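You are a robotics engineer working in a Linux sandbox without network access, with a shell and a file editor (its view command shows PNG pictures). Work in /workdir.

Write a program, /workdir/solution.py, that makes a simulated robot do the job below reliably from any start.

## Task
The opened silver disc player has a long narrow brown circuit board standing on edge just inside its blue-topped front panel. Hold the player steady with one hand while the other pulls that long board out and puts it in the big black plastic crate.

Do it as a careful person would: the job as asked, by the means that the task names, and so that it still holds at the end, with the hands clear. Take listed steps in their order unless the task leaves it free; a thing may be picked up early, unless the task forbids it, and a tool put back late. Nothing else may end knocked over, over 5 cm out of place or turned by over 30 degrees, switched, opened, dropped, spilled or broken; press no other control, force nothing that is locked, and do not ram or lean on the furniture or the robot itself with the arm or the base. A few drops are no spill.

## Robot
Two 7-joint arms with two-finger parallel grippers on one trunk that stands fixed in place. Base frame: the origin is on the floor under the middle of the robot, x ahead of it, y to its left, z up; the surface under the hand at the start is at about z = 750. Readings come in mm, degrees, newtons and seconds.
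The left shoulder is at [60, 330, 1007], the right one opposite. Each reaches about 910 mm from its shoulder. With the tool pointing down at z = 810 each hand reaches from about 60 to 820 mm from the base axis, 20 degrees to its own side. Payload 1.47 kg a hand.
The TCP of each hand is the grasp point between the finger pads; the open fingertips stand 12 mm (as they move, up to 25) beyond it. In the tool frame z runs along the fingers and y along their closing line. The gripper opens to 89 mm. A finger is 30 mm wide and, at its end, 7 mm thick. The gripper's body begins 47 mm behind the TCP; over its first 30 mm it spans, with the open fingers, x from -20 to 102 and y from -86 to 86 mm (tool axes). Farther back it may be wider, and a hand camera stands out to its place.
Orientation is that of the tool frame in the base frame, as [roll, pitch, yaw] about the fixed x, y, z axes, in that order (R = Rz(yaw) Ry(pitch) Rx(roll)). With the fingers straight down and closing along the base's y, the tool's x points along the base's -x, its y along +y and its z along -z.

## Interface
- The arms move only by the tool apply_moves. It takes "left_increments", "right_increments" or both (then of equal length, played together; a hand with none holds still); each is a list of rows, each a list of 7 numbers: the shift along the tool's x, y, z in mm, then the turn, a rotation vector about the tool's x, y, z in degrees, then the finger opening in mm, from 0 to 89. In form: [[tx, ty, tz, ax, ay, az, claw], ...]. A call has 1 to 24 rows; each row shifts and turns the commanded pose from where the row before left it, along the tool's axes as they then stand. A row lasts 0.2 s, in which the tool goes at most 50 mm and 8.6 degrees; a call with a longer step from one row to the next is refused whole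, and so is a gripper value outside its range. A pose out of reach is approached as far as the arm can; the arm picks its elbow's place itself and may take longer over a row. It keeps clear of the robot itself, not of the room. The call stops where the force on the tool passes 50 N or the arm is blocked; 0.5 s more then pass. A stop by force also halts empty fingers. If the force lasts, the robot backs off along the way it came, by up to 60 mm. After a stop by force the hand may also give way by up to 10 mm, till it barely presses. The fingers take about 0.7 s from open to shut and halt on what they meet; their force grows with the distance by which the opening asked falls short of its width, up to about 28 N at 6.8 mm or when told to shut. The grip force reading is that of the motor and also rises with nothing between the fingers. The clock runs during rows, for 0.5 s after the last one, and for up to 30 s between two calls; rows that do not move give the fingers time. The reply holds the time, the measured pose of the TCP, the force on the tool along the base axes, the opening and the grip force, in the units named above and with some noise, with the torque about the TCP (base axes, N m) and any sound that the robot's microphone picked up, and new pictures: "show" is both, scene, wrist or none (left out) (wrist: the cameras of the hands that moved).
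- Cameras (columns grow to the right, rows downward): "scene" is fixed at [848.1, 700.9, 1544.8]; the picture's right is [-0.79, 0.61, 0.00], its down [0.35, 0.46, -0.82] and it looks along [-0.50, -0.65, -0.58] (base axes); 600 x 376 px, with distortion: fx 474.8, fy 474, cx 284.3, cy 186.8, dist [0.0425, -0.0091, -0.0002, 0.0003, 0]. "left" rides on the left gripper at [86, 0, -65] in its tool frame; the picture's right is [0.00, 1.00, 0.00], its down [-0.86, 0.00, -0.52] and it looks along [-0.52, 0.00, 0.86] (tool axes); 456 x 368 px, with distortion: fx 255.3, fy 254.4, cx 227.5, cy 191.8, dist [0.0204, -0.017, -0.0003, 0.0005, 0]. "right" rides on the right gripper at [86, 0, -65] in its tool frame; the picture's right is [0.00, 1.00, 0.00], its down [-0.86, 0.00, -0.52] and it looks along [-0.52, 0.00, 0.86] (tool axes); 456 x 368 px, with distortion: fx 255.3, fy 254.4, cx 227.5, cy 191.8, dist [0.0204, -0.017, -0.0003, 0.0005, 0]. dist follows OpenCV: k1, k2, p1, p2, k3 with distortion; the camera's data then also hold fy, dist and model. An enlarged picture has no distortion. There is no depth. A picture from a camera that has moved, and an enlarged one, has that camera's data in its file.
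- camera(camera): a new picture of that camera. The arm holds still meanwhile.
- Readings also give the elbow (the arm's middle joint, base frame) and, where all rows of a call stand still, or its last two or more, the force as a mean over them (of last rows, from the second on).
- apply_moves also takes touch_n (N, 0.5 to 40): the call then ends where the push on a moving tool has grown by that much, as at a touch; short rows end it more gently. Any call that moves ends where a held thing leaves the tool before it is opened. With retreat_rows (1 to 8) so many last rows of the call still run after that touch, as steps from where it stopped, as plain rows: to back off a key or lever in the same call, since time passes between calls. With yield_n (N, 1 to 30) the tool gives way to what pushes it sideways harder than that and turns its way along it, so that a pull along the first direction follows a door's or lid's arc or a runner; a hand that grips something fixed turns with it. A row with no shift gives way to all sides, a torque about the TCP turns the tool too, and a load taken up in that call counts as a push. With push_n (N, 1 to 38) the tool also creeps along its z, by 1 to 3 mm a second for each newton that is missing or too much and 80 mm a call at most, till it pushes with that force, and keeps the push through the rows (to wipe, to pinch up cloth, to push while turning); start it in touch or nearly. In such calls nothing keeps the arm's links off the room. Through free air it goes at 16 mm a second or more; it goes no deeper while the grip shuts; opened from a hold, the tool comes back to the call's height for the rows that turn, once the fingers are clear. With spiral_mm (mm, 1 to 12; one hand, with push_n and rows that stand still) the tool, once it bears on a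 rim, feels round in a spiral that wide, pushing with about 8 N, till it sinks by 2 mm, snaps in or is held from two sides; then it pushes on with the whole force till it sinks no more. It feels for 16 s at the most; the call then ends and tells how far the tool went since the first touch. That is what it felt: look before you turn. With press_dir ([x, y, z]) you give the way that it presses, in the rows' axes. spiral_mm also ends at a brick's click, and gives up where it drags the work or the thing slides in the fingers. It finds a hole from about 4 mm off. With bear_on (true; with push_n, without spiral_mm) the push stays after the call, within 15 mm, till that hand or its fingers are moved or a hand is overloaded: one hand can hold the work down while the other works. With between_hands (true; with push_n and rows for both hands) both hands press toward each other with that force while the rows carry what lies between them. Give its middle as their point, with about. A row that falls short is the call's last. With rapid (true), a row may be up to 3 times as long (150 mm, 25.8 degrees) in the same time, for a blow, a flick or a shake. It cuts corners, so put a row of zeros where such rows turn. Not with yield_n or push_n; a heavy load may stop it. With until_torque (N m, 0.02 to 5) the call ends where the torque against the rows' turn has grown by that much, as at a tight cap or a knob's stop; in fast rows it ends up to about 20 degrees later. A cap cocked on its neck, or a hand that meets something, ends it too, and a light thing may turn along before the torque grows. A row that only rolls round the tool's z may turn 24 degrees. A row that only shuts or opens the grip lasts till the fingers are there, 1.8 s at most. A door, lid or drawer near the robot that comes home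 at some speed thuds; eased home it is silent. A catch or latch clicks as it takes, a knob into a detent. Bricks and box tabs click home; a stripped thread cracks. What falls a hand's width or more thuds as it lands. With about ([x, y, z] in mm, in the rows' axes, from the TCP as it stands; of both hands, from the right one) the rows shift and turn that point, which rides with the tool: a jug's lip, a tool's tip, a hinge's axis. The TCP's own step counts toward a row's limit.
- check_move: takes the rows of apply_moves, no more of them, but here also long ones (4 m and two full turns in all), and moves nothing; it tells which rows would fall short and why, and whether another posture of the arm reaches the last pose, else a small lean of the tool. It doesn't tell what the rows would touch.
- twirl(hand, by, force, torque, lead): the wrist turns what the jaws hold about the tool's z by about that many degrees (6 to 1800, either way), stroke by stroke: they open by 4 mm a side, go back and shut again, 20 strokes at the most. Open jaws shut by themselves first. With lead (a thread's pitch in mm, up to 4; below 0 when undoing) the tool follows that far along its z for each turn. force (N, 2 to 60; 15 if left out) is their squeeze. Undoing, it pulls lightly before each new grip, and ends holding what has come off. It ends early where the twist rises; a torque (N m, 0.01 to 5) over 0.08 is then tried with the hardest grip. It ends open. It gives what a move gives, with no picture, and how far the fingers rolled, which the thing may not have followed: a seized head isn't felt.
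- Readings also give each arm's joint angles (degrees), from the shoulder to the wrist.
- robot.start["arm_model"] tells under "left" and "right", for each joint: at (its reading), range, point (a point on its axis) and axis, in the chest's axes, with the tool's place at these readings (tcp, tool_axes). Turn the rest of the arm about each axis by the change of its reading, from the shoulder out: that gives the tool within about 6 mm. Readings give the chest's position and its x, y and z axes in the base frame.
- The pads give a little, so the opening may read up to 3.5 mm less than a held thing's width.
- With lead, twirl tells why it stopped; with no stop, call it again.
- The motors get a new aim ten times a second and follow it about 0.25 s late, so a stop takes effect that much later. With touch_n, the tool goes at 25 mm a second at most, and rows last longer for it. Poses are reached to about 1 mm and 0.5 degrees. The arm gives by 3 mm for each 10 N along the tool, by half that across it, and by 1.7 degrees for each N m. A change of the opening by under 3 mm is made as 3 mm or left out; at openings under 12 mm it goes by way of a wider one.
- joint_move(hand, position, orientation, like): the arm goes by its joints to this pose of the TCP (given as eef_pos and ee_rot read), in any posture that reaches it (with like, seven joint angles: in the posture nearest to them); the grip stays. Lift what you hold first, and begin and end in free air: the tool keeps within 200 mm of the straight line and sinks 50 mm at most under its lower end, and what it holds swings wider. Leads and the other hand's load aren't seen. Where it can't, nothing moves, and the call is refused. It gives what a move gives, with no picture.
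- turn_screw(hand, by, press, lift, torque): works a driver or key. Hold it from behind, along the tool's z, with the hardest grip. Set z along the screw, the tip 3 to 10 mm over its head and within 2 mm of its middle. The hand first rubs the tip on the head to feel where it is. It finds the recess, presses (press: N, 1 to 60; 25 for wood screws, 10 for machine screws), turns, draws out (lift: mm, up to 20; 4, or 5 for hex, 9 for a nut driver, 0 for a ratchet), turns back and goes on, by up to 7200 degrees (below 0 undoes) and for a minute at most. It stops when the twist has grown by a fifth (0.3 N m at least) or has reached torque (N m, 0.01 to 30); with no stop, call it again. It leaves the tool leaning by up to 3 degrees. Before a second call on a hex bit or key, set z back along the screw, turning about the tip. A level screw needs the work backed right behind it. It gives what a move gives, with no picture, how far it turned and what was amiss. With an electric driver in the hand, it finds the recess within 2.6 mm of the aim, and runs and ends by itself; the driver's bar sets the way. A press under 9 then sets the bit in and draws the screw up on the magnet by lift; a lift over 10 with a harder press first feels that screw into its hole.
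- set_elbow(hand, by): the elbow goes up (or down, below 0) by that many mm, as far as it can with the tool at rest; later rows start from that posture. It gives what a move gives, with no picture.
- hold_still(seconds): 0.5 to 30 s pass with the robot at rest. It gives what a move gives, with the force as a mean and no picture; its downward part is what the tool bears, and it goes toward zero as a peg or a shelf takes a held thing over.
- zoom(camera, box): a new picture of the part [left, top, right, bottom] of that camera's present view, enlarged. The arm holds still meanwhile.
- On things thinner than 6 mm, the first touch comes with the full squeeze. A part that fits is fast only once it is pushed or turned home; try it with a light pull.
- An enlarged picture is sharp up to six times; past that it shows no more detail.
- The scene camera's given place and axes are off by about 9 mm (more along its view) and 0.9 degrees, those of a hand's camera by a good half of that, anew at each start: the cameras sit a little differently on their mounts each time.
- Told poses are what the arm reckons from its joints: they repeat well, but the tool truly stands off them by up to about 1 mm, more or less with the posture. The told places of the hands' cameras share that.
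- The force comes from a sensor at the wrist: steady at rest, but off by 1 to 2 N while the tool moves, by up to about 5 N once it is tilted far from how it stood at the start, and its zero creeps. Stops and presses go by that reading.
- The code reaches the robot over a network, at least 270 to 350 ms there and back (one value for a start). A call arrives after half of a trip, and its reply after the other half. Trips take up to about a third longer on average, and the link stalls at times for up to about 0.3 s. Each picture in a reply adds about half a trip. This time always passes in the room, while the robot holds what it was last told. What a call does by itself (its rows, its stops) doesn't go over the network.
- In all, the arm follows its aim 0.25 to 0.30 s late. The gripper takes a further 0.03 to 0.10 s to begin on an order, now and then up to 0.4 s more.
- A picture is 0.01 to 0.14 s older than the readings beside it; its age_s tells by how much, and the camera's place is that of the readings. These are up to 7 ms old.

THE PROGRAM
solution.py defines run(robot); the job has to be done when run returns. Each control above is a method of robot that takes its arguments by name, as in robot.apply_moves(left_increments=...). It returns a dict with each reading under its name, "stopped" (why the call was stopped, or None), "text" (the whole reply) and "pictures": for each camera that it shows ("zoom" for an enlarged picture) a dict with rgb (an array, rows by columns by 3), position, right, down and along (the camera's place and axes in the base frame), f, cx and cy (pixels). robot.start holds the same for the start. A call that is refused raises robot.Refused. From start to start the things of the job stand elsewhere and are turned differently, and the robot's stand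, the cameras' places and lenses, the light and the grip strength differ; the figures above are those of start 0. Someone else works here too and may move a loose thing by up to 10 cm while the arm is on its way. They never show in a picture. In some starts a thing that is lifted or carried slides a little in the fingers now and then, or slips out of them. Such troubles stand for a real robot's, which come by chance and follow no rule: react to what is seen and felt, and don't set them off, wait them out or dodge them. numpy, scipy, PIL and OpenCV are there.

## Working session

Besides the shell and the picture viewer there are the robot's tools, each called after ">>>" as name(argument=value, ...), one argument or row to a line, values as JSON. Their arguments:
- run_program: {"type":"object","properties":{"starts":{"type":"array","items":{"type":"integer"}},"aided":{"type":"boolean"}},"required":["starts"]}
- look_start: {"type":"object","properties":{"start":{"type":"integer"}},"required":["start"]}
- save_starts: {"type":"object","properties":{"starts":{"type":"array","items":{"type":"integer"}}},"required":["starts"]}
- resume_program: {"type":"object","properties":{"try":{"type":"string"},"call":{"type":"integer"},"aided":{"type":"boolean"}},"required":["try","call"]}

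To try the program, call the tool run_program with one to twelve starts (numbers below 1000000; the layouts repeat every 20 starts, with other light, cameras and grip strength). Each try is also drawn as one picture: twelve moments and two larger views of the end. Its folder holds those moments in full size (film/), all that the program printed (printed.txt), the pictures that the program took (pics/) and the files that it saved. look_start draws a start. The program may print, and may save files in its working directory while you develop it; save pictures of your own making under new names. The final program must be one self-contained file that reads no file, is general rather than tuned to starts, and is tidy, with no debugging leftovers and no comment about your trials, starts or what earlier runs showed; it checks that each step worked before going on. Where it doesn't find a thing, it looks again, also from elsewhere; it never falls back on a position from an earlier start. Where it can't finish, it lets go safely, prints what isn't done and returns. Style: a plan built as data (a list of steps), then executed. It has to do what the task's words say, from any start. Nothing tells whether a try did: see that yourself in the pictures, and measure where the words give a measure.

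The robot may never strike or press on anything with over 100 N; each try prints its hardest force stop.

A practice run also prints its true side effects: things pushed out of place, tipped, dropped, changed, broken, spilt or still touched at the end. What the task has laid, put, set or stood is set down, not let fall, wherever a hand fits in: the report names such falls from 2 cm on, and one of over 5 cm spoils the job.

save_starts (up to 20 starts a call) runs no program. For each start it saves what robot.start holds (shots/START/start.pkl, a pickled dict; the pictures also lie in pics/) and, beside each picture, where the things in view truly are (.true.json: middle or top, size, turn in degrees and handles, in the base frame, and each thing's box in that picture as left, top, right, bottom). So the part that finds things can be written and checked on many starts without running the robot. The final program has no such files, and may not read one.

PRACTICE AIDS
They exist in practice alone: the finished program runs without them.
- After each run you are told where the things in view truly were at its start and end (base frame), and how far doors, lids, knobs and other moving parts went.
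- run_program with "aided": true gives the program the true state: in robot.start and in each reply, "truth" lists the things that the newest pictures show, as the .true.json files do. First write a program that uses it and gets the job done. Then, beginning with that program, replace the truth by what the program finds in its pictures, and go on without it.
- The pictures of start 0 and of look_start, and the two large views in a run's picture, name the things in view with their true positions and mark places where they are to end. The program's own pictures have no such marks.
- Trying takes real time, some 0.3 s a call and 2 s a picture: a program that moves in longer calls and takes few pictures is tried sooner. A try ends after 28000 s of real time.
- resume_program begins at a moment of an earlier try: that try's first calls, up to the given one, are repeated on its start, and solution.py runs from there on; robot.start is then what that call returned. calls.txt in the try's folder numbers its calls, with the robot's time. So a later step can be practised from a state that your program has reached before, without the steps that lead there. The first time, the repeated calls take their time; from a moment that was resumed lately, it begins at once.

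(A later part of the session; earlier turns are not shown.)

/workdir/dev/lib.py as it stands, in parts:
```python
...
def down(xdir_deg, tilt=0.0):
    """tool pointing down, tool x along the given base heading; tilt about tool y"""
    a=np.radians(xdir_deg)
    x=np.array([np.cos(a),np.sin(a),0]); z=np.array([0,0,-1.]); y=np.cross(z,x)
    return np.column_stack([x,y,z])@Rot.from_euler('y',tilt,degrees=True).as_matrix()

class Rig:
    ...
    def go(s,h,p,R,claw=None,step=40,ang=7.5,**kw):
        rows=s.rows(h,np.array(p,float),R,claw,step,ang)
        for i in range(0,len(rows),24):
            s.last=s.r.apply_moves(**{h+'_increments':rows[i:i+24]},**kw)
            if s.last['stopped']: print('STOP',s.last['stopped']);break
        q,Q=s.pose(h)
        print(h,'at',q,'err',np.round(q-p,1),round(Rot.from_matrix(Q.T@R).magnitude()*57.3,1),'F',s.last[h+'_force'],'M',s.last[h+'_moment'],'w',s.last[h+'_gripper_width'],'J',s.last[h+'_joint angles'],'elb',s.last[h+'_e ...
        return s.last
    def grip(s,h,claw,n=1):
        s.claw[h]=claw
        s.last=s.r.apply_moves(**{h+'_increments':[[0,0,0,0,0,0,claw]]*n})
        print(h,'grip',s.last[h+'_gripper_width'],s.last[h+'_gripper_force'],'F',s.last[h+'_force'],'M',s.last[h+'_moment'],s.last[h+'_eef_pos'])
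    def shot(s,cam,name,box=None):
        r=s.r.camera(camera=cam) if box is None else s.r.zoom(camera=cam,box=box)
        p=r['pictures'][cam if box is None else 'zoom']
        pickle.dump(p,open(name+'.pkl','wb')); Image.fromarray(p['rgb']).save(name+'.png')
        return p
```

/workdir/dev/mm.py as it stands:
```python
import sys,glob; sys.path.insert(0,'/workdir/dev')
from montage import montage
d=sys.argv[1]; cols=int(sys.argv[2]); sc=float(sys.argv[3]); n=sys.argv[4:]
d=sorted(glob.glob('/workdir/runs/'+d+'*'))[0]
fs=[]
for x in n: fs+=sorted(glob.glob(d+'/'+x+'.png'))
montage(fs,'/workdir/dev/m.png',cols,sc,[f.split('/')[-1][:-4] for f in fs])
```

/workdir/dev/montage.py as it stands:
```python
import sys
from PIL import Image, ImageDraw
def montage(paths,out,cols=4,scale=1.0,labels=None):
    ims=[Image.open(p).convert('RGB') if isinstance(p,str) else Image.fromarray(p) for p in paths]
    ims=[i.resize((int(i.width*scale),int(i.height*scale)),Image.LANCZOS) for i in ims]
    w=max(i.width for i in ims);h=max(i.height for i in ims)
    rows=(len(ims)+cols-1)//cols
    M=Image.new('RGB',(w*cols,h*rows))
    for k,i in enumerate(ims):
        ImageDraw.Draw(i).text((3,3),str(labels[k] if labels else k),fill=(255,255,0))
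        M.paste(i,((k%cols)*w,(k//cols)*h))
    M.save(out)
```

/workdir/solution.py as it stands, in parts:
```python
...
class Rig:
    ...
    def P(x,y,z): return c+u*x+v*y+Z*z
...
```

View /workdir/dev/m.png

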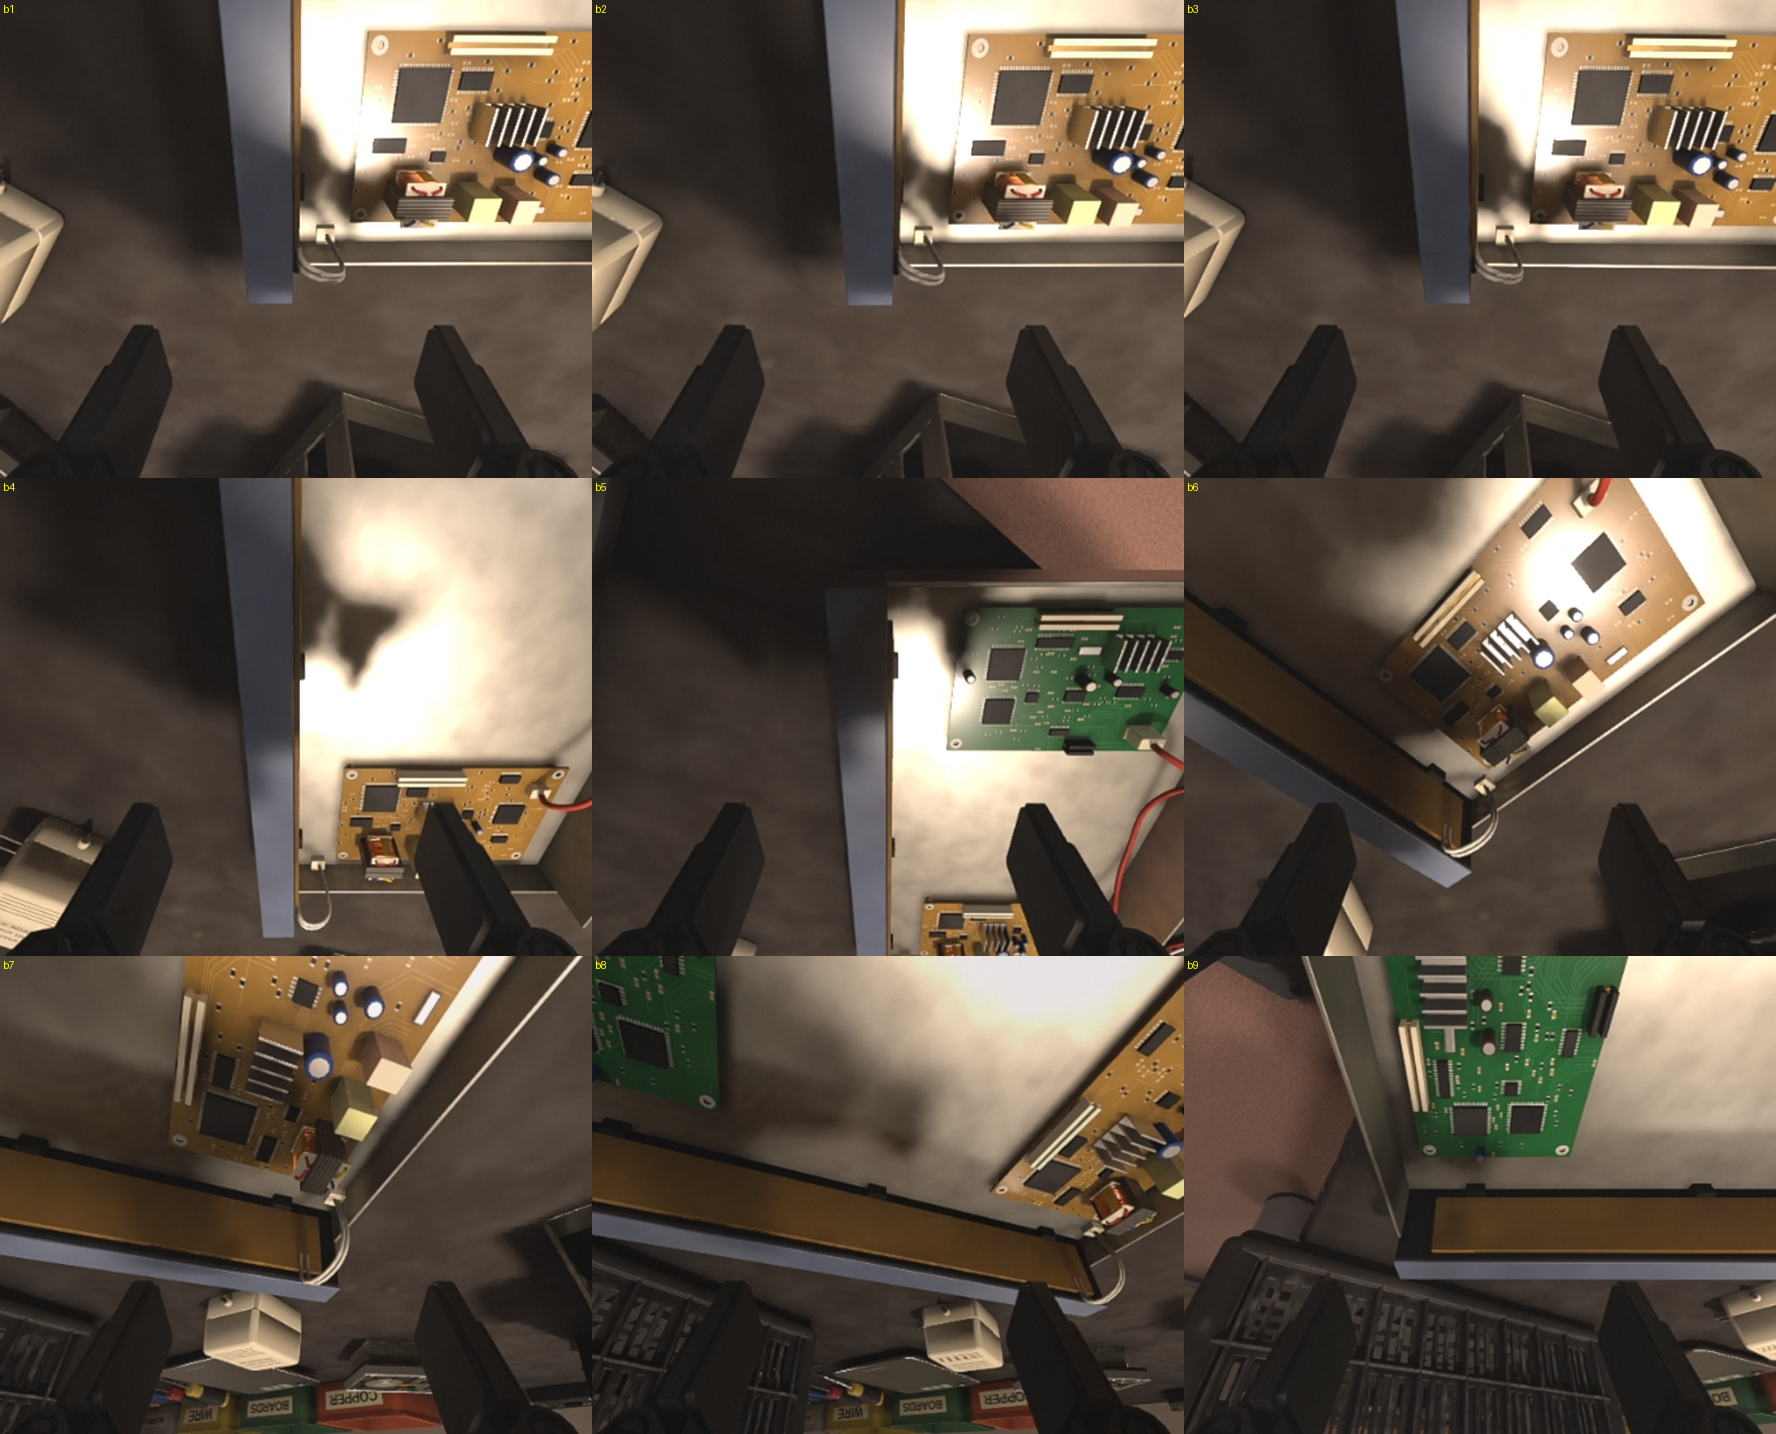

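View /workdir/dev/m2.png

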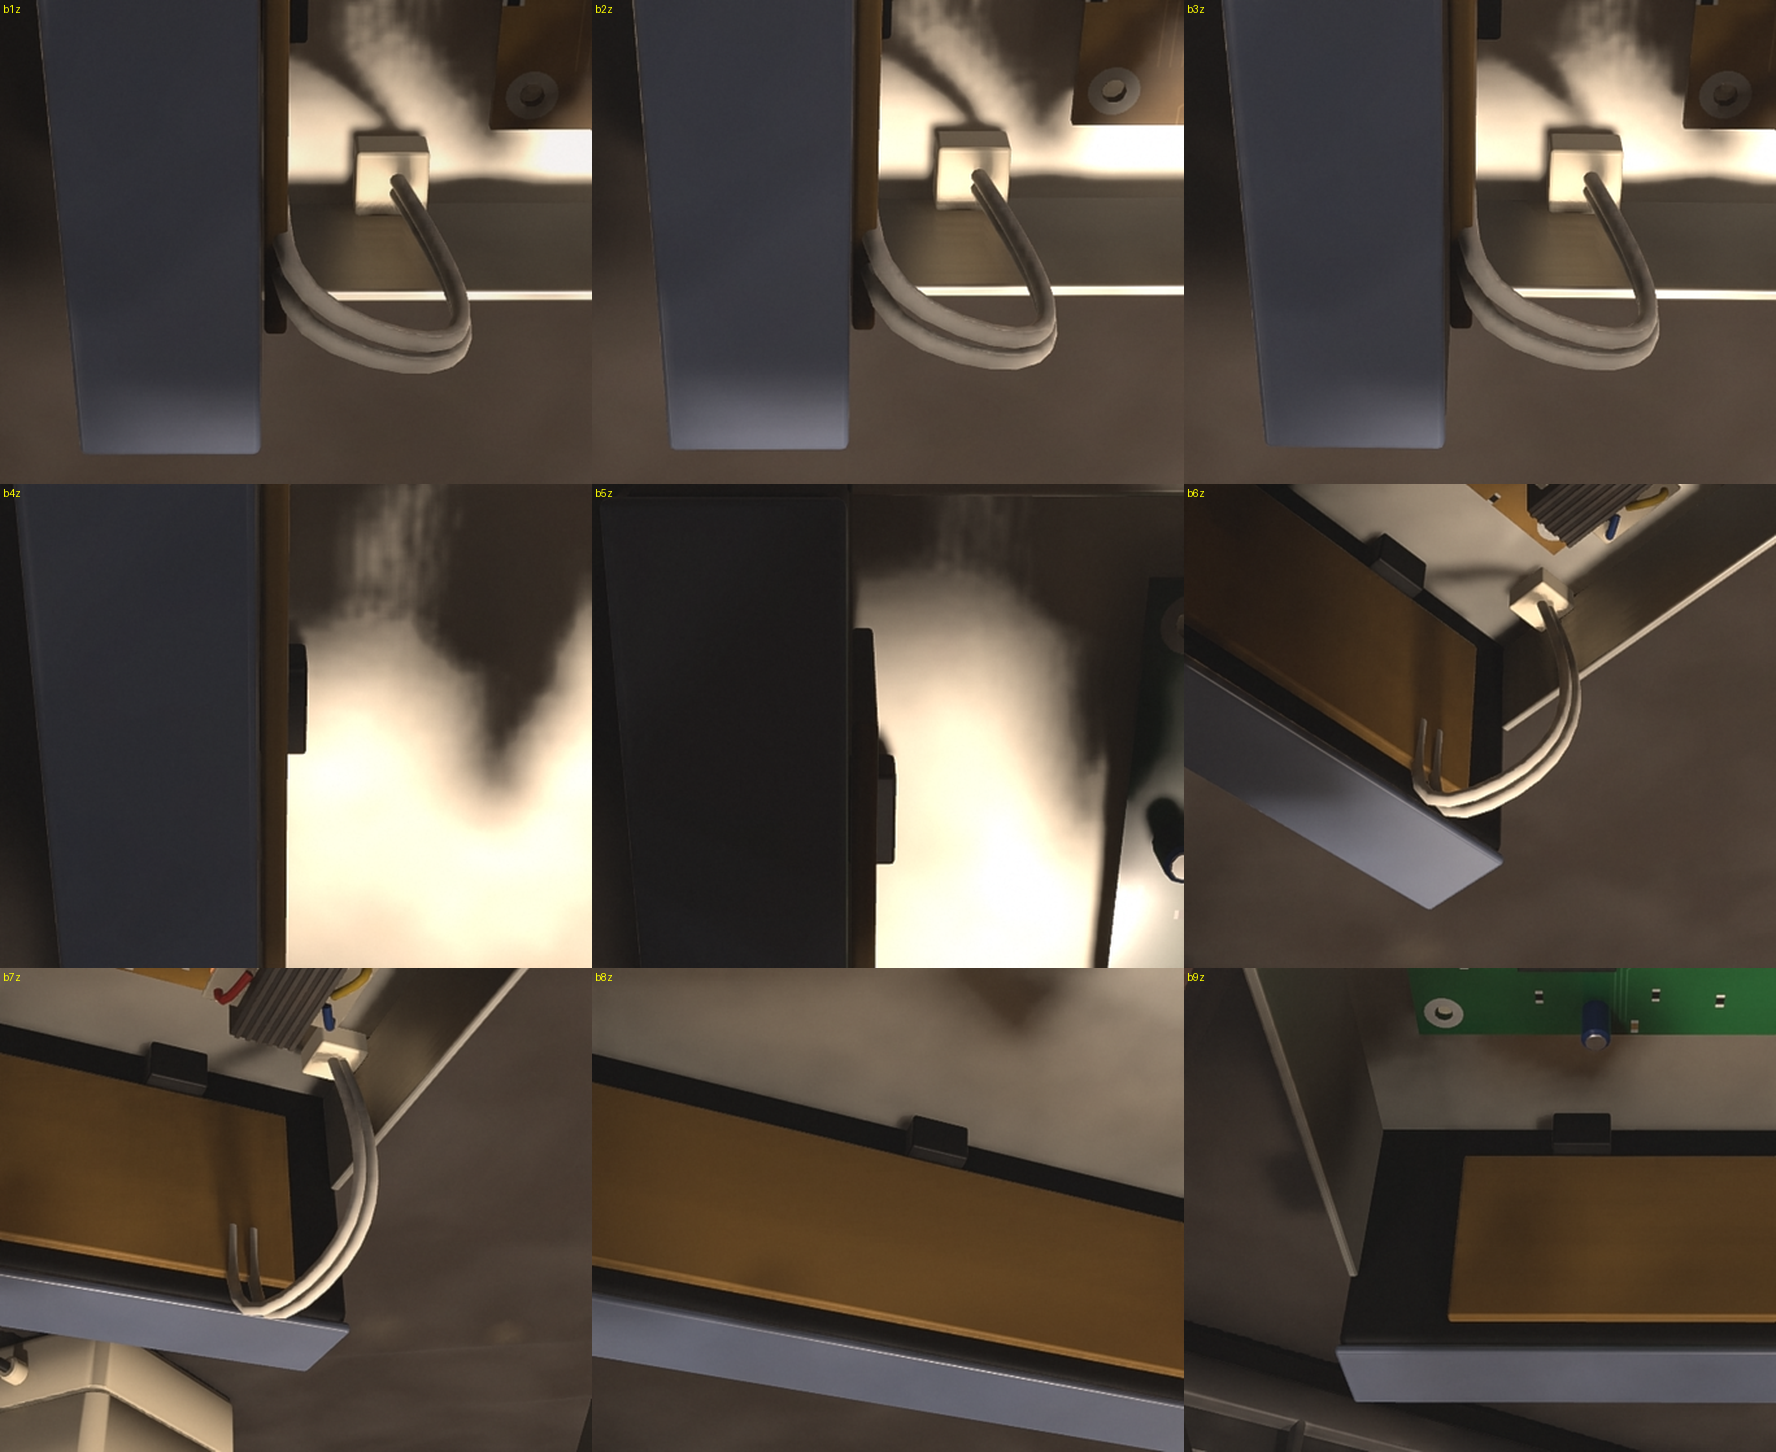

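```bash
cd /workdir; cat runs/003_start0/pics/00*_zoom.json | head -3; echo; cat > dev/tri.py <<'E'
import pickle,numpy as np,cv2
from scipy.optimize import least_squares
from scipy.spatial.transform import Rotation as Rot
def L(n): return pickle.load(open(('runs/003_start0/' if n[0]=='b' else 'runs/002_start0/')+n+'.pkl','rb'))
W,H=592,484
def m2(n,x,y):
    k=int(n[1])-1
    return (n,((x-(k%3)*W+.5)/1.3-.5,(y-(k//3)*H+.5)/1.3-.5))
def m1(n,x,y):
    k=int(n[1])-1
    return (n,((x-(k%3)*592+.5)/1.3-.5,(y-(k//3)*478+.5)/1.3-.5))
obs={
'panel_in_-y':[m2('b1z',260,453),m2('b2z',848,449),m2('b3z',1444,447),m2('b6z',1502,861),m2('b7z',349,1331),m1('b4',294,937),m1('a1',528,221),m1('a3',1709,289),m1('a6',1465,772),m1('a5',877,900),m1('a8',683,1330),m1('a9',1396,1187)],
'panel_out_-y':[m2('b1z',82,453),m2('b2z',671,448),m2('b3z',1267,446),m2('b6z',1430,909),m2('b7z',307,1370),m1('b4',263,937),m1('a1',520,244),m1('a3',1699,315),m1('a6',1430,772),m1('a5',854,900),m1('a9',1377,1187)],
'panel_in_+y':[m2('b9z',1337,1349),m2('b5z',847,497),m1('a1',61,220),m1('a4',191,765)],
'panel_out_+y':[m2('b9z',1356,1401),m2('b5z',599,499),m1('a1',68,243),m1('a4',195,793)],
'board_top_in_-y':[m2('b1z',286,333),m2('b2z',874,329),m2('b3z',1471,328),m2('b6z',1469,789),m2('b7z',294,1283)],
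'board_top_in_+y':[m2('b9z',1449,1314),m2('b5z',873,629),m1('a4',228,756),m1('a1',88,216)],
'board_bot_in_+y':[m2('b9z',1465,1157),m1('a4',237,725),m1('a1',106,196)],
'board_bot_in_-y':[m2('b6z',1476,649),m2('b7z',286,1117)],
'wire1_plug':[m2('b1z',398,179),m2('b2z',978,175),m2('b3z',1591,177),m2('b6z',1544,604),m2('b7z',332,1058)],
'wire1_end':[m2('b6z',1423,720),m2('b7z',233,1225)],
'wire2_end':[m2('b6z',1439,731),m2('b7z',253,1229)],
'wall_top_front_-y':[m2('b6z',1505,727),m2('b7z',333,1187),m2('b1z',262,296)],
'wall_top_front_+y':[m2('b9z',1355,1275),m1('a4',198,749)],
'floor_front_+y':[m2('b9z',1383,1130),m1('a4',215,720)],
'psu_hole':[m2('b1z',532,95),m2('b2z',1114,90),m2('b3z',1725,94),m1('a6',1523,700),m1('b4',343,855),m1('a1',485,157)],
'psu_hole2':[m1('b1',380,45),m1('b2',980,48),m1('b3',1560,47),m1('b4',352,775),m1('b7',179,1140),m1('b6',1386,676),m1('a2',1014,195),m1('a3',1525,195),m1('a6',1533,570),m1('a8',726,1186)],
'green_hole':[m2('b9z',1443,1013),m1('b5',972,619),m1('a4',233,666),m1('a7',357,996),m1('a1',100,151),m1('a2',625,187)],
'green_hole2':[m1('b9',1562,1150),m1('b8',707,1101),m1('b5',956,743),m1('a4',350,666),m1('a5',945,541),m1('a1',188,151),m1('a2',743,187)],
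'rear_top_-y':[m1('a8',940,1325),m1('a9',1573,1184)],
'side_top_rear':[m1('a8',938,1299),m1('a9',1573,1175)],
}
c=np.array([434.,288,0]);a=np.radians(124);Rl=Rot.from_euler('z',a).as_matrix()
cams={n:L(n) for o in obs.values() for n,_ in o}
def proj(p,X,d):
    R=np.column_stack([p['right'],p['down'],p['along']])
    pos=p['position']+R@d[:3]; R=R@Rot.from_rotvec(d[3:6],degrees=True).as_matrix()
    q=R.T@(X-pos); x,y=q[:2]/q[2]
    if 'dist' in p:
        k=p['dist'];r2=x*x+y*y;s=1+k[0]*r2+k[1]*r2*r2
        x,y=x*s+2*k[2]*x*y+k[3]*(r2+2*x*x),y*s+k[2]*(r2+2*y*y)+2*k[3]*x*y
    return np.array([p['f']*x+p['cx'],p.get('fy',p['f'])*y+p['cy']])
names=list(obs)
def res(v):
    r=[]
    for i,k in enumerate(names):
        X=c+Rl@v[6+3*i:9+3*i]
        for n,uv in obs[k]: r+=list((proj(cams[n],X,v)-uv)*255/cams[n]['f'])
    return np.r_[r,v[:3]/5*.5,v[3:6]/.5*.5]
v=np.r_[np.zeros(6),np.tile([-80,0,790],len(names))]
s=least_squares(res,v,loss='soft_l1')
print(np.round(s.x[:6],2),np.std(s.fun))
for i,k in enumerate(names): print(k,np.round(s.x[6+3*i:9+3*i],1))
print({k:v for k,v in cams['b1z'].items() if k!='rgb'})
E
python3 dev/tri.py
```

```text
{"position": [553.2, 262.3, 914.0], "right": [-0.558, 0.8298, 0.0037], "down": [0.7102, 0.4753, 0.5192], "along": [0.4291, 0.2923, -0.8547], "f": 1022.3, "cx": 210.0, "cy": 181.3, "age_s": 0.028}{"position": [554.5, 258.7, 913.7], "right": [-0.5581, 0.8298, 0.0036], "down": [0.7101, 0.4753, 0.5196], "along": [0.4293, 0.2925, -0.8545], "f": 1022.3, "cx": 182.1, "cy": 173.2, "age_s": 0.04}
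[-0.13 -3.13 -6.8  -0.1   0.31 -0.15] 1.252510611793987
panel_in_-y [ -88.6 -174.6  805.3]
panel_out_-y [-108.2 -175.4  804.8]
panel_in_+y [-88.9 174.5 803.8]
panel_out_+y [-108.6  174.7  804.7]
board_top_in_-y [ -85.6 -163.2  798.8]
board_top_in_+y [-86.7 155.7 798.4]
board_bot_in_+y [-85.6 155.  764.2]
board_bot_in_-y [ -86.1 -163.4  761.5]
wire1_plug [ -69.6 -166.7  758. ]
wire1_end [ -85.6 -151.1  789.5]
wire2_end [ -85.5 -155.   789.5]
wall_top_front_-y [ -88.2 -174.3  774.8]
wall_top_front_+y [-88.5 173.6 789.2]
floor_front_+y [-91.5 173.1 749.9]
psu_hole [ -53.  -152.9  760. ]
psu_hole2 [-53.2 -77.6 760. ]
green_hole [-49.1 155.  759.7]
green_hole2 [-48.8  85.  759.7]
rear_top_-y [ 100.4 -170.9  802.5]
side_top_rear [ 103.5 -173.   775.3]
{'position': array([553.2, 262.3, 914. ]), 'right': array([-0.558 ,  0.8298,  0.0037]), 'down': array([0.7102, 0.4753, 0.5192]), 'along': array([ 0.4291,  0.2923, -0.8547]), 'f': 1022.3, 'cx': 210.0, 'cy': 181.3, 'age_s': 0.028}
```

```bash
cd /workdir; cat >> dev/lib.py <<'E'

def frame(robot):
    T=robot.start['truth']
    T=T['things'] if isinstance(T,dict) and 'things' in T else T
    pl=[t for t in T if t['name']=='opened disc player'][0]
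    c=np.array(pl['centre']);c[2]=0;a=np.radians(pl['yaw'])
    u=np.array([np.cos(a),np.sin(a),0]);v=np.array([-np.sin(a),np.cos(a),0]);Z=np.array([0,0,1.])
    return (lambda x,y,z: c+u*x+v*y+Z*z), pl['yaw']
def zoomat(g,h,name,pt,k=5):
    p=g.shot(h,name); H,W=p['rgb'].shape[:2]
    d=pt-p['position']; x=p['f']*(d@p['right'])/(d@p['along'])+p['cx']; y=p['f']*(d@p['down'])/(d@p['along'])+p['cy']
    w=W/k/2;hh=H/k/2
    x=np.clip(x,w,W-w);y=np.clip(y,hh,H-hh)
    g.shot(h,name+'z',[int(x-w),int(y-hh),int(x+w),int(y+hh)])
def truth(g):
    r=g.r.camera(camera='scene')
    T=r.get('truth',[]); T=T['things'] if isinstance(T,dict) and 'things' in T else T
    for t in T:
        if t['name'] in('opened disc player','long front panel board'): print('   TRUE',{k:v for k,v in t.items() if k not in('box',)})
E
cat > dev/e3.py <<'E'
def run(robot):
    g=Rig(robot); P,yaw=frame(robot)
    R=down(yaw+180)
    g.go('left',P(-69,-160,950),down(yaw+120),claw=30)
    g.go('left',P(-69,-160,860),R); zoomat(g,'left','c1',P(-75,-160,800),3)
    g.go('left',P(-69,-160,812),R,touch_n=4); zoomat(g,'left','c2',P(-75,-160,800),3)
    g.grip('left',0); zoomat(g,'left','c3',P(-75,-160,800),3); zoomat(g,'scene','s3',P(-75,-100,800),3)
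    for i,z in enumerate([814,816,818,820,823,826,830,835]):
        g.go('left',P(-69,-160,z),R); truth(g)
        if i%2: zoomat(g,'scene',f't{i}',P(-75,-60,800),3)
    zoomat(g,'left','c4',P(-75,-160,820),3)
E
cat dev/lib.py dev/e3.py > solution.py
```

```text
(no output)
```

>>> run_program(
  starts=[8],
  aided=true,
)

```text
start 8: the program ran to its end; ended at 32 s after 38 calls; force stops 0; side effects: front board is still touched; picture: runs/004_start8/film.png
truly, at the start (base frame, mm): opened disc player middle [384.0, 238.0, 778.0], turned 124.0 degrees; long front panel board middle [433.0, 180.0, 781.0], turned 124.0 degrees; plastic crate middle [400.0, -182.0, 835.0], turned -180.0 degrees; red wiring loom middle [334.0, 299.0, 772.0]; white loom plug middle [277.0, 227.0, 770.0], turned 124.0 degrees; power supply board middle [474.0, 310.0, 772.0], turned 124.0 degrees; green logic board middle [281.0, 176.0, 766.0], turned 124.0 degrees
truly, at the end (base frame, mm): opened disc player middle [391.0, 215.0, 778.0], turned 131.0 degrees; long front panel board middle [460.0, 148.0, 840.0], turned 133.0 degrees; plastic crate middle [400.0, -182.0, 835.0], turned -180.0 degrees; power supply board middle [471.0, 297.0, 772.0], turned 131.0 degrees; adapter cover middle [672.0, 116.0, 787.0], turned 85.0 degrees; wall adapter middle [665.0, 109.0, 761.0], turned 85.0 degrees; red wiring loom middle [334.0, 269.0, 772.0]; video tape mechanism middle [733.0, 502.0, 807.0], turned 99.0 degrees; white loom plug middle [287.0, 191.0, 770.0], turned 131.0 degrees; green logic board middle [296.0, 141.0, 766.0], turned 131.0 degrees; tied cable bundle middle [390.0, 530.0, 756.0], turned 115.0 degrees; slim hard drive middle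 [906.0, 179.0, 788.0], turned -133.0 degrees; disc loader frame middle [921.0, 184.0, 765.0], turned -133.0 degrees; video recorder chassis middle [863.0, 522.0, 874.0], turned 99.0 degrees; medium transformer middle [630.0, -130.0, 774.0], turned 105.0 degrees; recorder main board middle [867.0, 519.0, 867.0], turned 99.0 degrees
 817.0]}
left at [555.7 270.  820.6] err [ 0.5 -0.3  0.6] 0.2 F [0.3, 2.2, -6.8] M [0.39, -0.48, -0.63] w 18.5 J [141.2, -25.3, -131.9, 120.0, -26.7, 45.6, -30.3] elb [207.0, 398.0, 1257.0]
   TRUE {'name': 'opened disc player', 'centre': [385.0, 234.0, 781.0], 'size': [217.0, 350.0, 56.0], 'yaw': 125.0, 'tilt': 1, 'foot_top_z': [748.0, 815.0]}
   TRUE {'name': 'long front panel board', 'centre': [436.0, 177.0, 786.0], 'size': [25.0, 327.0, 56.0], 'yaw': 125.0, 'tilt': 1, 'foot_top_z': [754.0, 818.0]}
left at [554.9 269.9 822.8] err [-0.3 -0.4 -0.2] 0.7 F [-1.1, 1.4, -6.8] M [0.34, -0.38, -0.5] w 18.5 J [140.7, -25.3, -131.4, 119.6, -25.7, 46.3, -30.5] elb [206.0, 399.0, 1256.9]
   TRUE {'name': 'opened disc player', 'centre': [387.0, 228.0, 782.0], 'size': [217.0, 350.0, 56.0], 'yaw': 127.0, 'tilt': 2, 'foot_top_z': [748.0, 817.0]}
   TRUE {'name': 'long front panel board', 'centre': [439.0, 173.0, 787.0], 'size': [25.0, 327.0, 56.0], 'yaw': 127.0, 'tilt': 2, 'foot_top_z': [755.0, 820.0]}
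left at [555.5 270.8 825.5] err [ 0.3  0.5 -0.5] 0.2 F [-1.2, 2.1, -2.8] M [0.21, -0.75, -0.62] w 15.0 J [140.4, -24.7, -131.1, 119.9, -26.0, 46.1, -30.8] elb [203.9, 398.2, 1258.9]
   TRUE {'name': 'opened disc player', 'centre': [391.0, 215.0, 778.0], 'size': [217.0, 350.0, 56.0], 'yaw': 131.0, 'tilt': 0, 'foot_top_z': [750.0, 806.0]}
   TRUE {'name': 'long front panel board', 'centre': [461.0, 149.0, 841.0], 'size': [25.0, 327.0, 56.0], 'yaw': 131.0, 'tilt': 37, 'foot_top_z': [764.0, 919.0]}
left at [554.4 270.2 831.9] err [-0.8 -0.1  1.9] 1.2 F [-1.1, 0.4, -0.1] M [0.04, -0.04, -0.1] w 6.3 J [139.6, -24.4, -130.2, 119.3, -24.4, 47.6, -31.2] elb [202.0, 398.0, 1260.1]
   TRUE {'name': 'opened disc player', 'centre': [391.0, 215.0, 778.0], 'size': [217.0, 350.0, 56.0], 'yaw': 131.0, 'tilt': 0, 'foot_top_z': [750.0, 806.0]}
   TRUE {'name': 'long front panel board', 'centre': [459.0, 148.0, 840.0], 'size': [25.0, 327.0, 56.0], 'yaw': 133.0, 'tilt': 35, 'foot_top_z': [767.0, 914.0]}
left at [556.4 270.  835.1] err [ 1.2 -0.3  0.1] 0.3 F [-1.3, 0.6, 0.2] M [0.0, -0.01, -0.12] w 6.3 J [139.7, -24.2, -130.0, 119.0, -24.8, 47.9, -31.7] elb [200.8, 396.9, 1260.0]
   TRUE {'name': 'opened disc player', 'centre': [391.0, 215.0, 778.0], 'size': [217.0, 350.0, 56.0], 'yaw': 131.0, 'tilt': 0, 'foot_top_z': [750.0, 806.0]}
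   TRUE {'name': 'long front panel board', 'centre': [460.0, 148.0, 840.0], 'size': [25.0, 327.0, 56.0], 'yaw': 133.0, 'tilt': 35, 'foot_top_z': [770.0, 910.0]}
```

```bash
cd /workdir; cat runs/004_start8/printed.txt | cut -c1-230; python3 dev/mm.py 004 3 1.2 'c?z' 's3z' 't?z'
```

```text
left at [555.1 270.4 949.4] err [-0.1  0.1 -0.6] 0.3 F [0.1, -0.4, -0.1] M [0.05, 0.01, 0.0] w 30.1 J [122.8, -17.0, -110.0, 111.4, -18.0, 64.0, -96.0] elb [157.0, 390.0, 1281.9]
left at [555.7 270.  860.3] err [ 0.5 -0.3  0.3] 0.4 F [-0.2, -0.5, 0.1] M [0.03, -0.04, 0.01] w 30.1 J [137.8, -20.7, -127.9, 118.6, -20.9, 50.2, -34.1] elb [187.0, 389.1, 1270.0]
left at [555.6 270.2 812. ] err [ 0.4 -0.1  0. ] 0.2 F [-0.1, -0.2, 0.6] M [0.04, -0.01, 0.01] w 30.1 J [140.9, -27.1, -131.7, 119.7, -28.4, 45.4, -29.1] elb [212.1, 403.0, 1251.9]
left grip 17.8 28.0 F [-0.9, 1.2, 0.4] M [0.25, -0.37, -0.57] [555.4, 270.5, 812.1]
left at [554.6 270.9 812.4] err [-0.6  0.6 -1.6] 0.3 F [0.1, 2.2, -4.1] M [0.37, -0.53, -0.7] w 18.5 J [141.9, -26.0, -132.9, 120.4, -27.6, 44.5, -29.7] elb [210.0, 398.9, 1255.0]
   TRUE {'name': 'opened disc player', 'centre': [383.0, 238.0, 778.0], 'size': [217.0, 350.0, 56.0], 'yaw': 124.0, 'tilt': 0, 'foot_top_z': [750.0, 806.0]}
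   TRUE {'name': 'long front panel board', 'centre': [433.0, 180.0, 781.0], 'size': [25.0, 327.0, 56.0], 'yaw': 124.0, 'tilt': 0, 'foot_top_z': [753.0, 810.0]}
left at [554.9 270.1 814.6] err [-0.3 -0.2 -1.4] 0.2 F [-2.3, 1.3, -7.1] M [0.43, -0.46, -0.63] w 18.5 J [141.8, -26.0, -132.6, 120.0, -27.3, 45.2, -30.0] elb [210.0, 398.9, 1255.0]
   TRUE {'name': 'opened disc player', 'centre': [384.0, 235.0, 779.0], 'size': [217.0, 350.0, 56.0], 'yaw': 125.0, 'tilt': 1, 'foot_top_z': [749.0, 809.0]}
   TRUE {'name': 'long front panel board', 'centre': [434.0, 178.0, 783.0], 'size': [25.0, 327.0, 56.0], 'yaw': 125.0, 'tilt': 1, 'foot_top_z': [754.0, 813.0]}
left at [555.9 270.3 819.3] err [0.7 0.  1.3] 0.1 F [-1.9, 1.5, -6.3] M [0.4, -0.47, -0.61] w 18.5 J [141.4, -25.5, -132.1, 119.8, -26.8, 45.7, -30.2] elb [208.1, 398.2, 1255.9]
   TRUE {'name': 'opened disc player', 'centre': [385.0, 234.0, 781.0], 'size': [217.0, 350.0, 56.0], 'yaw': 125.0, 'tilt': 1, 'foot_top_z': [748.0, 814.0]}
   TRUE {'name': 'long front panel board', 'centre': [436.0, 177.0, 786.0], 'size': [25.0, 327.0, 56.0], 'yaw': 125.0, 'tilt': 1, 'foot_top_z': [754.0, 817.0]}
left at [555.7 270.  820.6] err [ 0.5 -0.3  0.6] 0.2 F [0.3, 2.2, -6.8] M [0.39, -0.48, -0.63] w 18.5 J [141.2, -25.3, -131.9, 120.0, -26.7, 45.6, -30.3] elb [207.0, 398.0, 1257.0]
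   TRUE {'name': 'opened disc player', 'centre': [385.0, 234.0, 781.0], 'size': [217.0, 350.0, 56.0], 'yaw': 125.0, 'tilt': 1, 'foot_top_z': [748.0, 815.0]}
   TRUE {'name': 'long front panel board', 'centre': [436.0, 177.0, 786.0], 'size': [25.0, 327.0, 56.0], 'yaw': 125.0, 'tilt': 1, 'foot_top_z': [754.0, 818.0]}
left at [554.9 269.9 822.8] err [-0.3 -0.4 -0.2] 0.7 F [-1.1, 1.4, -6.8] M [0.34, -0.38, -0.5] w 18.5 J [140.7, -25.3, -131.4, 119.6, -25.7, 46.3, -30.5] elb [206.0, 399.0, 1256.9]
   TRUE {'name': 'opened disc player', 'centre': [387.0, 228.0, 782.0], 'size': [217.0, 350.0, 56.0], 'yaw': 127.0, 'tilt': 2, 'foot_top_z': [748.0, 817.0]}
   TRUE {'name': 'long front panel board', 'centre': [439.0, 173.0, 787.0], 'size': [25.0, 327.0, 56.0], 'yaw': 127.0, 'tilt': 2, 'foot_top_z': [755.0, 820.0]}
left at [555.5 270.8 825.5] err [ 0.3  0.5 -0.5] 0.2 F [-1.2, 2.1, -2.8] M [0.21, -0.75, -0.62] w 15.0 J [140.4, -24.7, -131.1, 119.9, -26.0, 46.1, -30.8] elb [203.9, 398.2, 1258.9]
   TRUE {'name': 'opened disc player', 'centre': [391.0, 215.0, 778.0], 'size': [217.0, 350.0, 56.0], 'yaw': 131.0, 'tilt': 0, 'foot_top_z': [750.0, 806.0]}
   TRUE {'name': 'long front panel board', 'centre': [461.0, 149.0, 841.0], 'size': [25.0, 327.0, 56.0], 'yaw': 131.0, 'tilt': 37, 'foot_top_z': [764.0, 919.0]}
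left at [554.4 270.2 831.9] err [-0.8 -0.1  1.9] 1.2 F [-1.1, 0.4, -0.1] M [0.04, -0.04, -0.1] w 6.3 J [139.6, -24.4, -130.2, 119.3, -24.4, 47.6, -31.2] elb [202.0, 398.0, 1260.1]
   TRUE {'name': 'opened disc player', 'centre': [391.0, 215.0, 778.0], 'size': [217.0, 350.0, 56.0], 'yaw': 131.0, 'tilt': 0, 'foot_top_z': [750.0, 806.0]}
   TRUE {'name': 'long front panel board', 'centre': [459.0, 148.0, 840.0], 'size': [25.0, 327.0, 56.0], 'yaw': 133.0, 'tilt': 35, 'foot_top_z': [767.0, 914.0]}
left at [556.4 270.  835.1] err [ 1.2 -0.3  0.1] 0.3 F [-1.3, 0.6, 0.2] M [0.0, -0.01, -0.12] w 6.3 J [139.7, -24.2, -130.0, 119.0, -24.8, 47.9, -31.7] elb [200.8, 396.9, 1260.0]
   TRUE {'name': 'opened disc player', 'centre': [391.0, 215.0, 778.0], 'size': [217.0, 350.0, 56.0], 'yaw': 131.0, 'tilt': 0, 'foot_top_z': [750.0, 806.0]}
   TRUE {'name': 'long front panel board', 'centre': [460.0, 148.0, 840.0], 'size': [25.0, 327.0, 56.0], 'yaw': 133.0, 'tilt': 35, 'foot_top_z': [770.0, 910.0]}
```

View /workdir/dev/m.png

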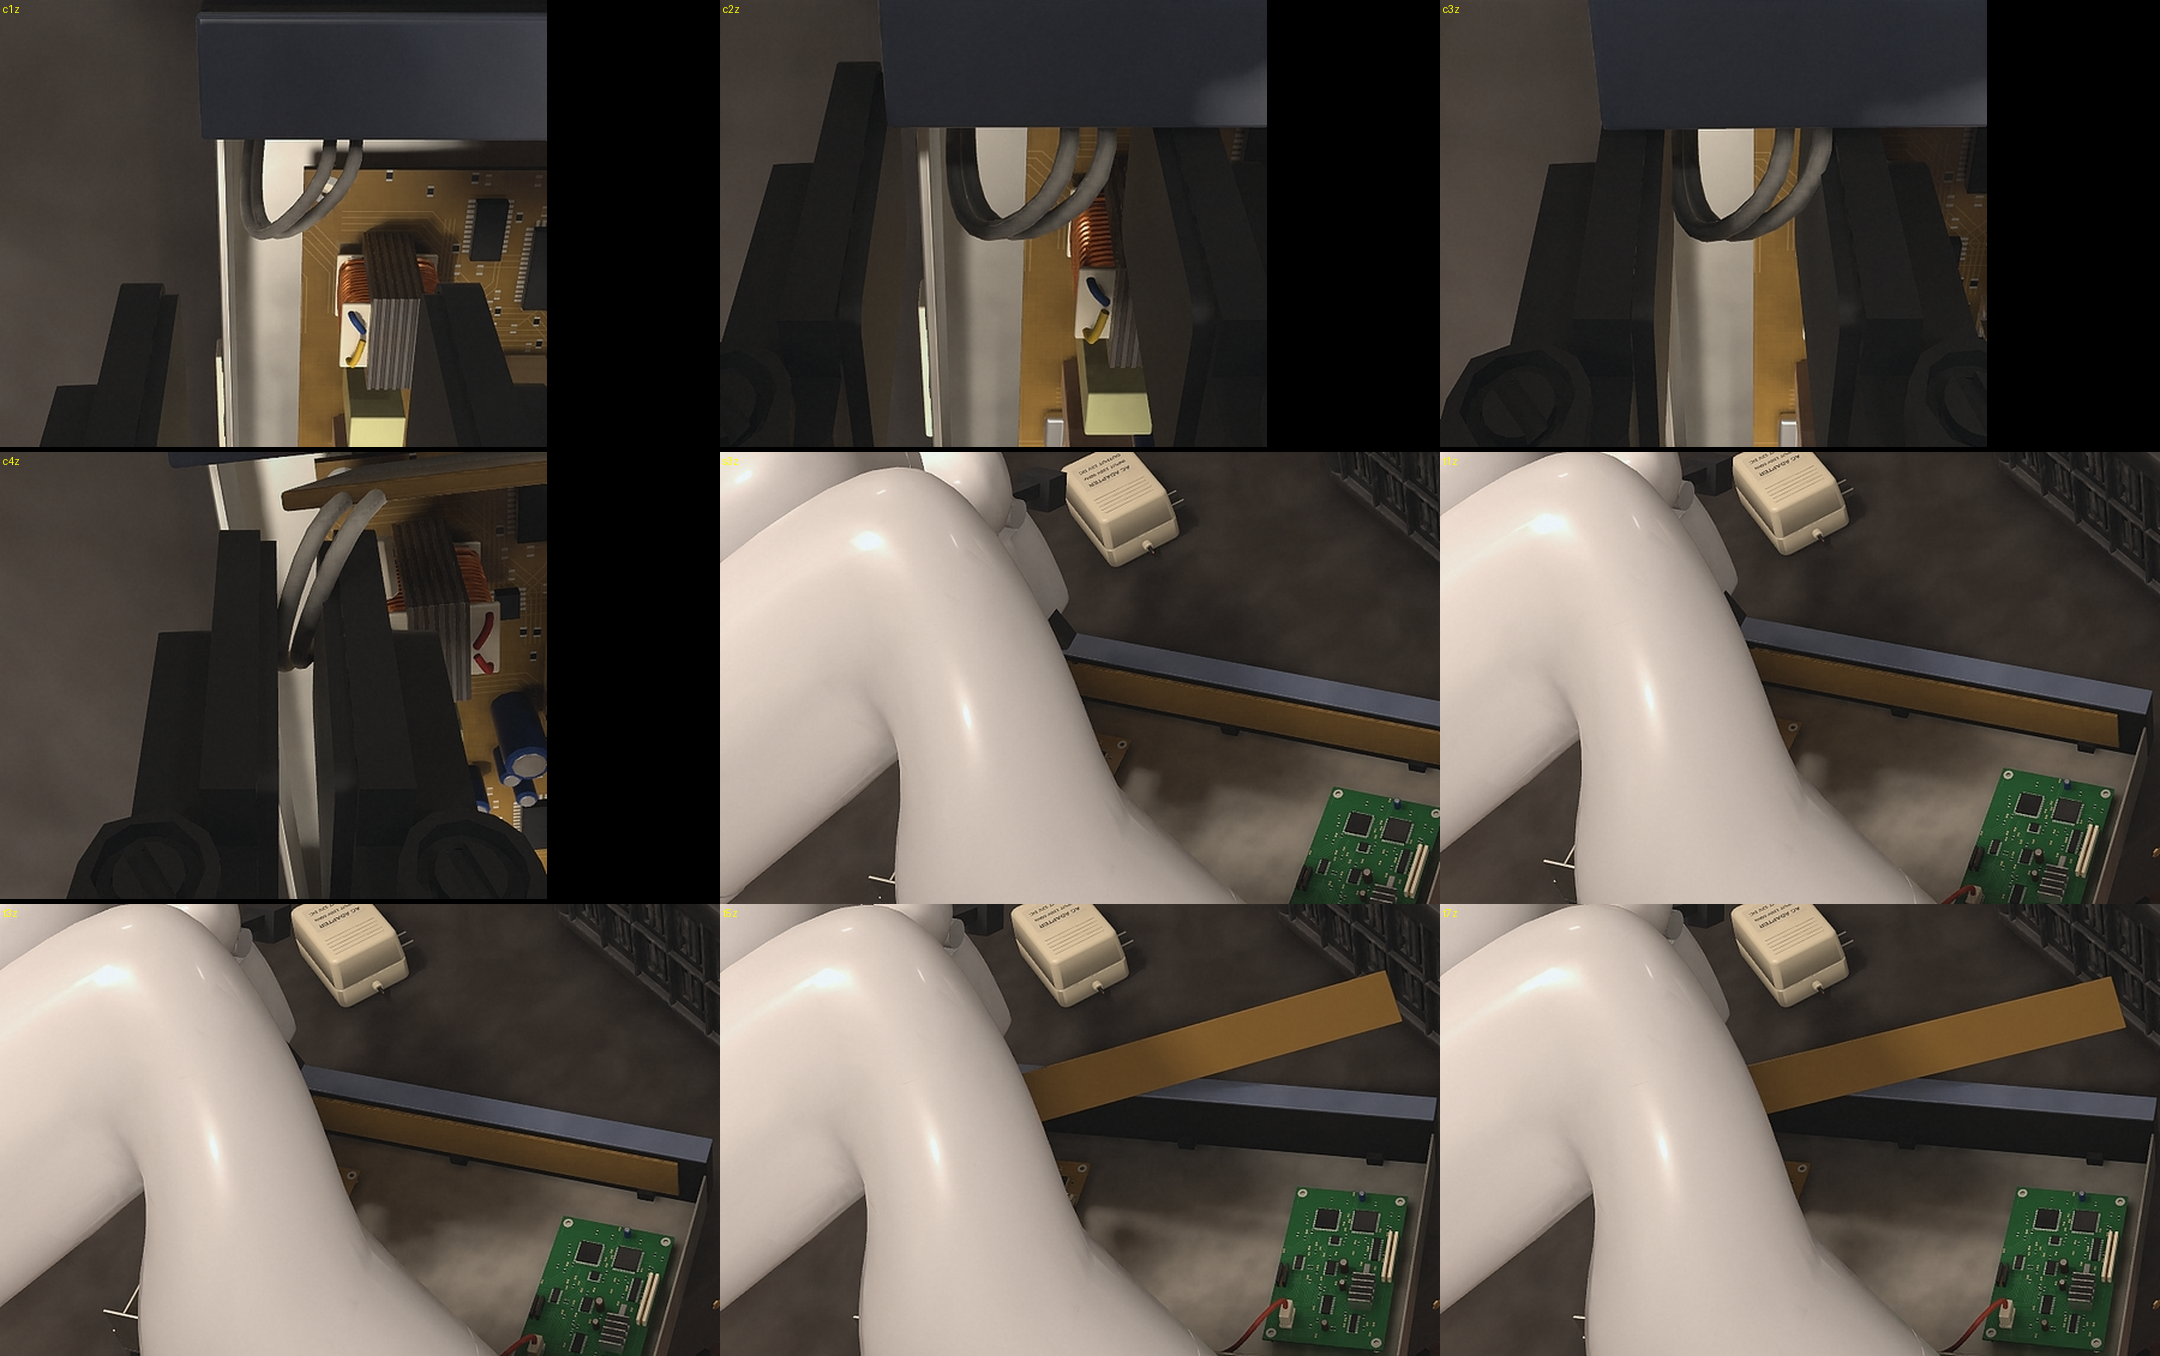

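```bash
cd /workdir; python3 - <<'E'
import cv2,numpy as np
from PIL import Image,ImageDraw
items=[('runs/003_start0/b1z.png',(180,100,400,320)),('runs/003_start0/b6z.png',(140,60,360,280)),('runs/003_start0/b7z.png',(130,60,350,280)),('runs/004_start8/c1z.png',(170,60,330,220))]
M=Image.new('RGB',(1760,1760))
for k,(f,b) in enumerate(items):
    im=Image.open(f).convert('RGB').crop(b); s=880/im.width
    im=im.resize((880,880),Image.BICUBIC); im=Image.fromarray((255*(np.asarray(im)/255)**.7).astype('uint8')); d=ImageDraw.Draw(im)
    for x in range(b[0],b[2],20): d.line([((x-b[0]+.5)*s,0),((x-b[0]+.5)*s,880)],fill=(0,120,120)); d.text(((x-b[0])*s+4,2),str(x),fill=(255,255,0))
    for y in range(b[1],b[3],20): d.line([(0,(y-b[1]+.5)*s),(880,(y-b[1]+.5)*s)],fill=(0,120,120)); d.text((2,(y-b[1])*s+4),str(y),fill=(255,255,0))
    M.paste(im,((k%2)*880,(k//2)*880))
M.save('dev/m.png')
E
```

```text
(no output)
```

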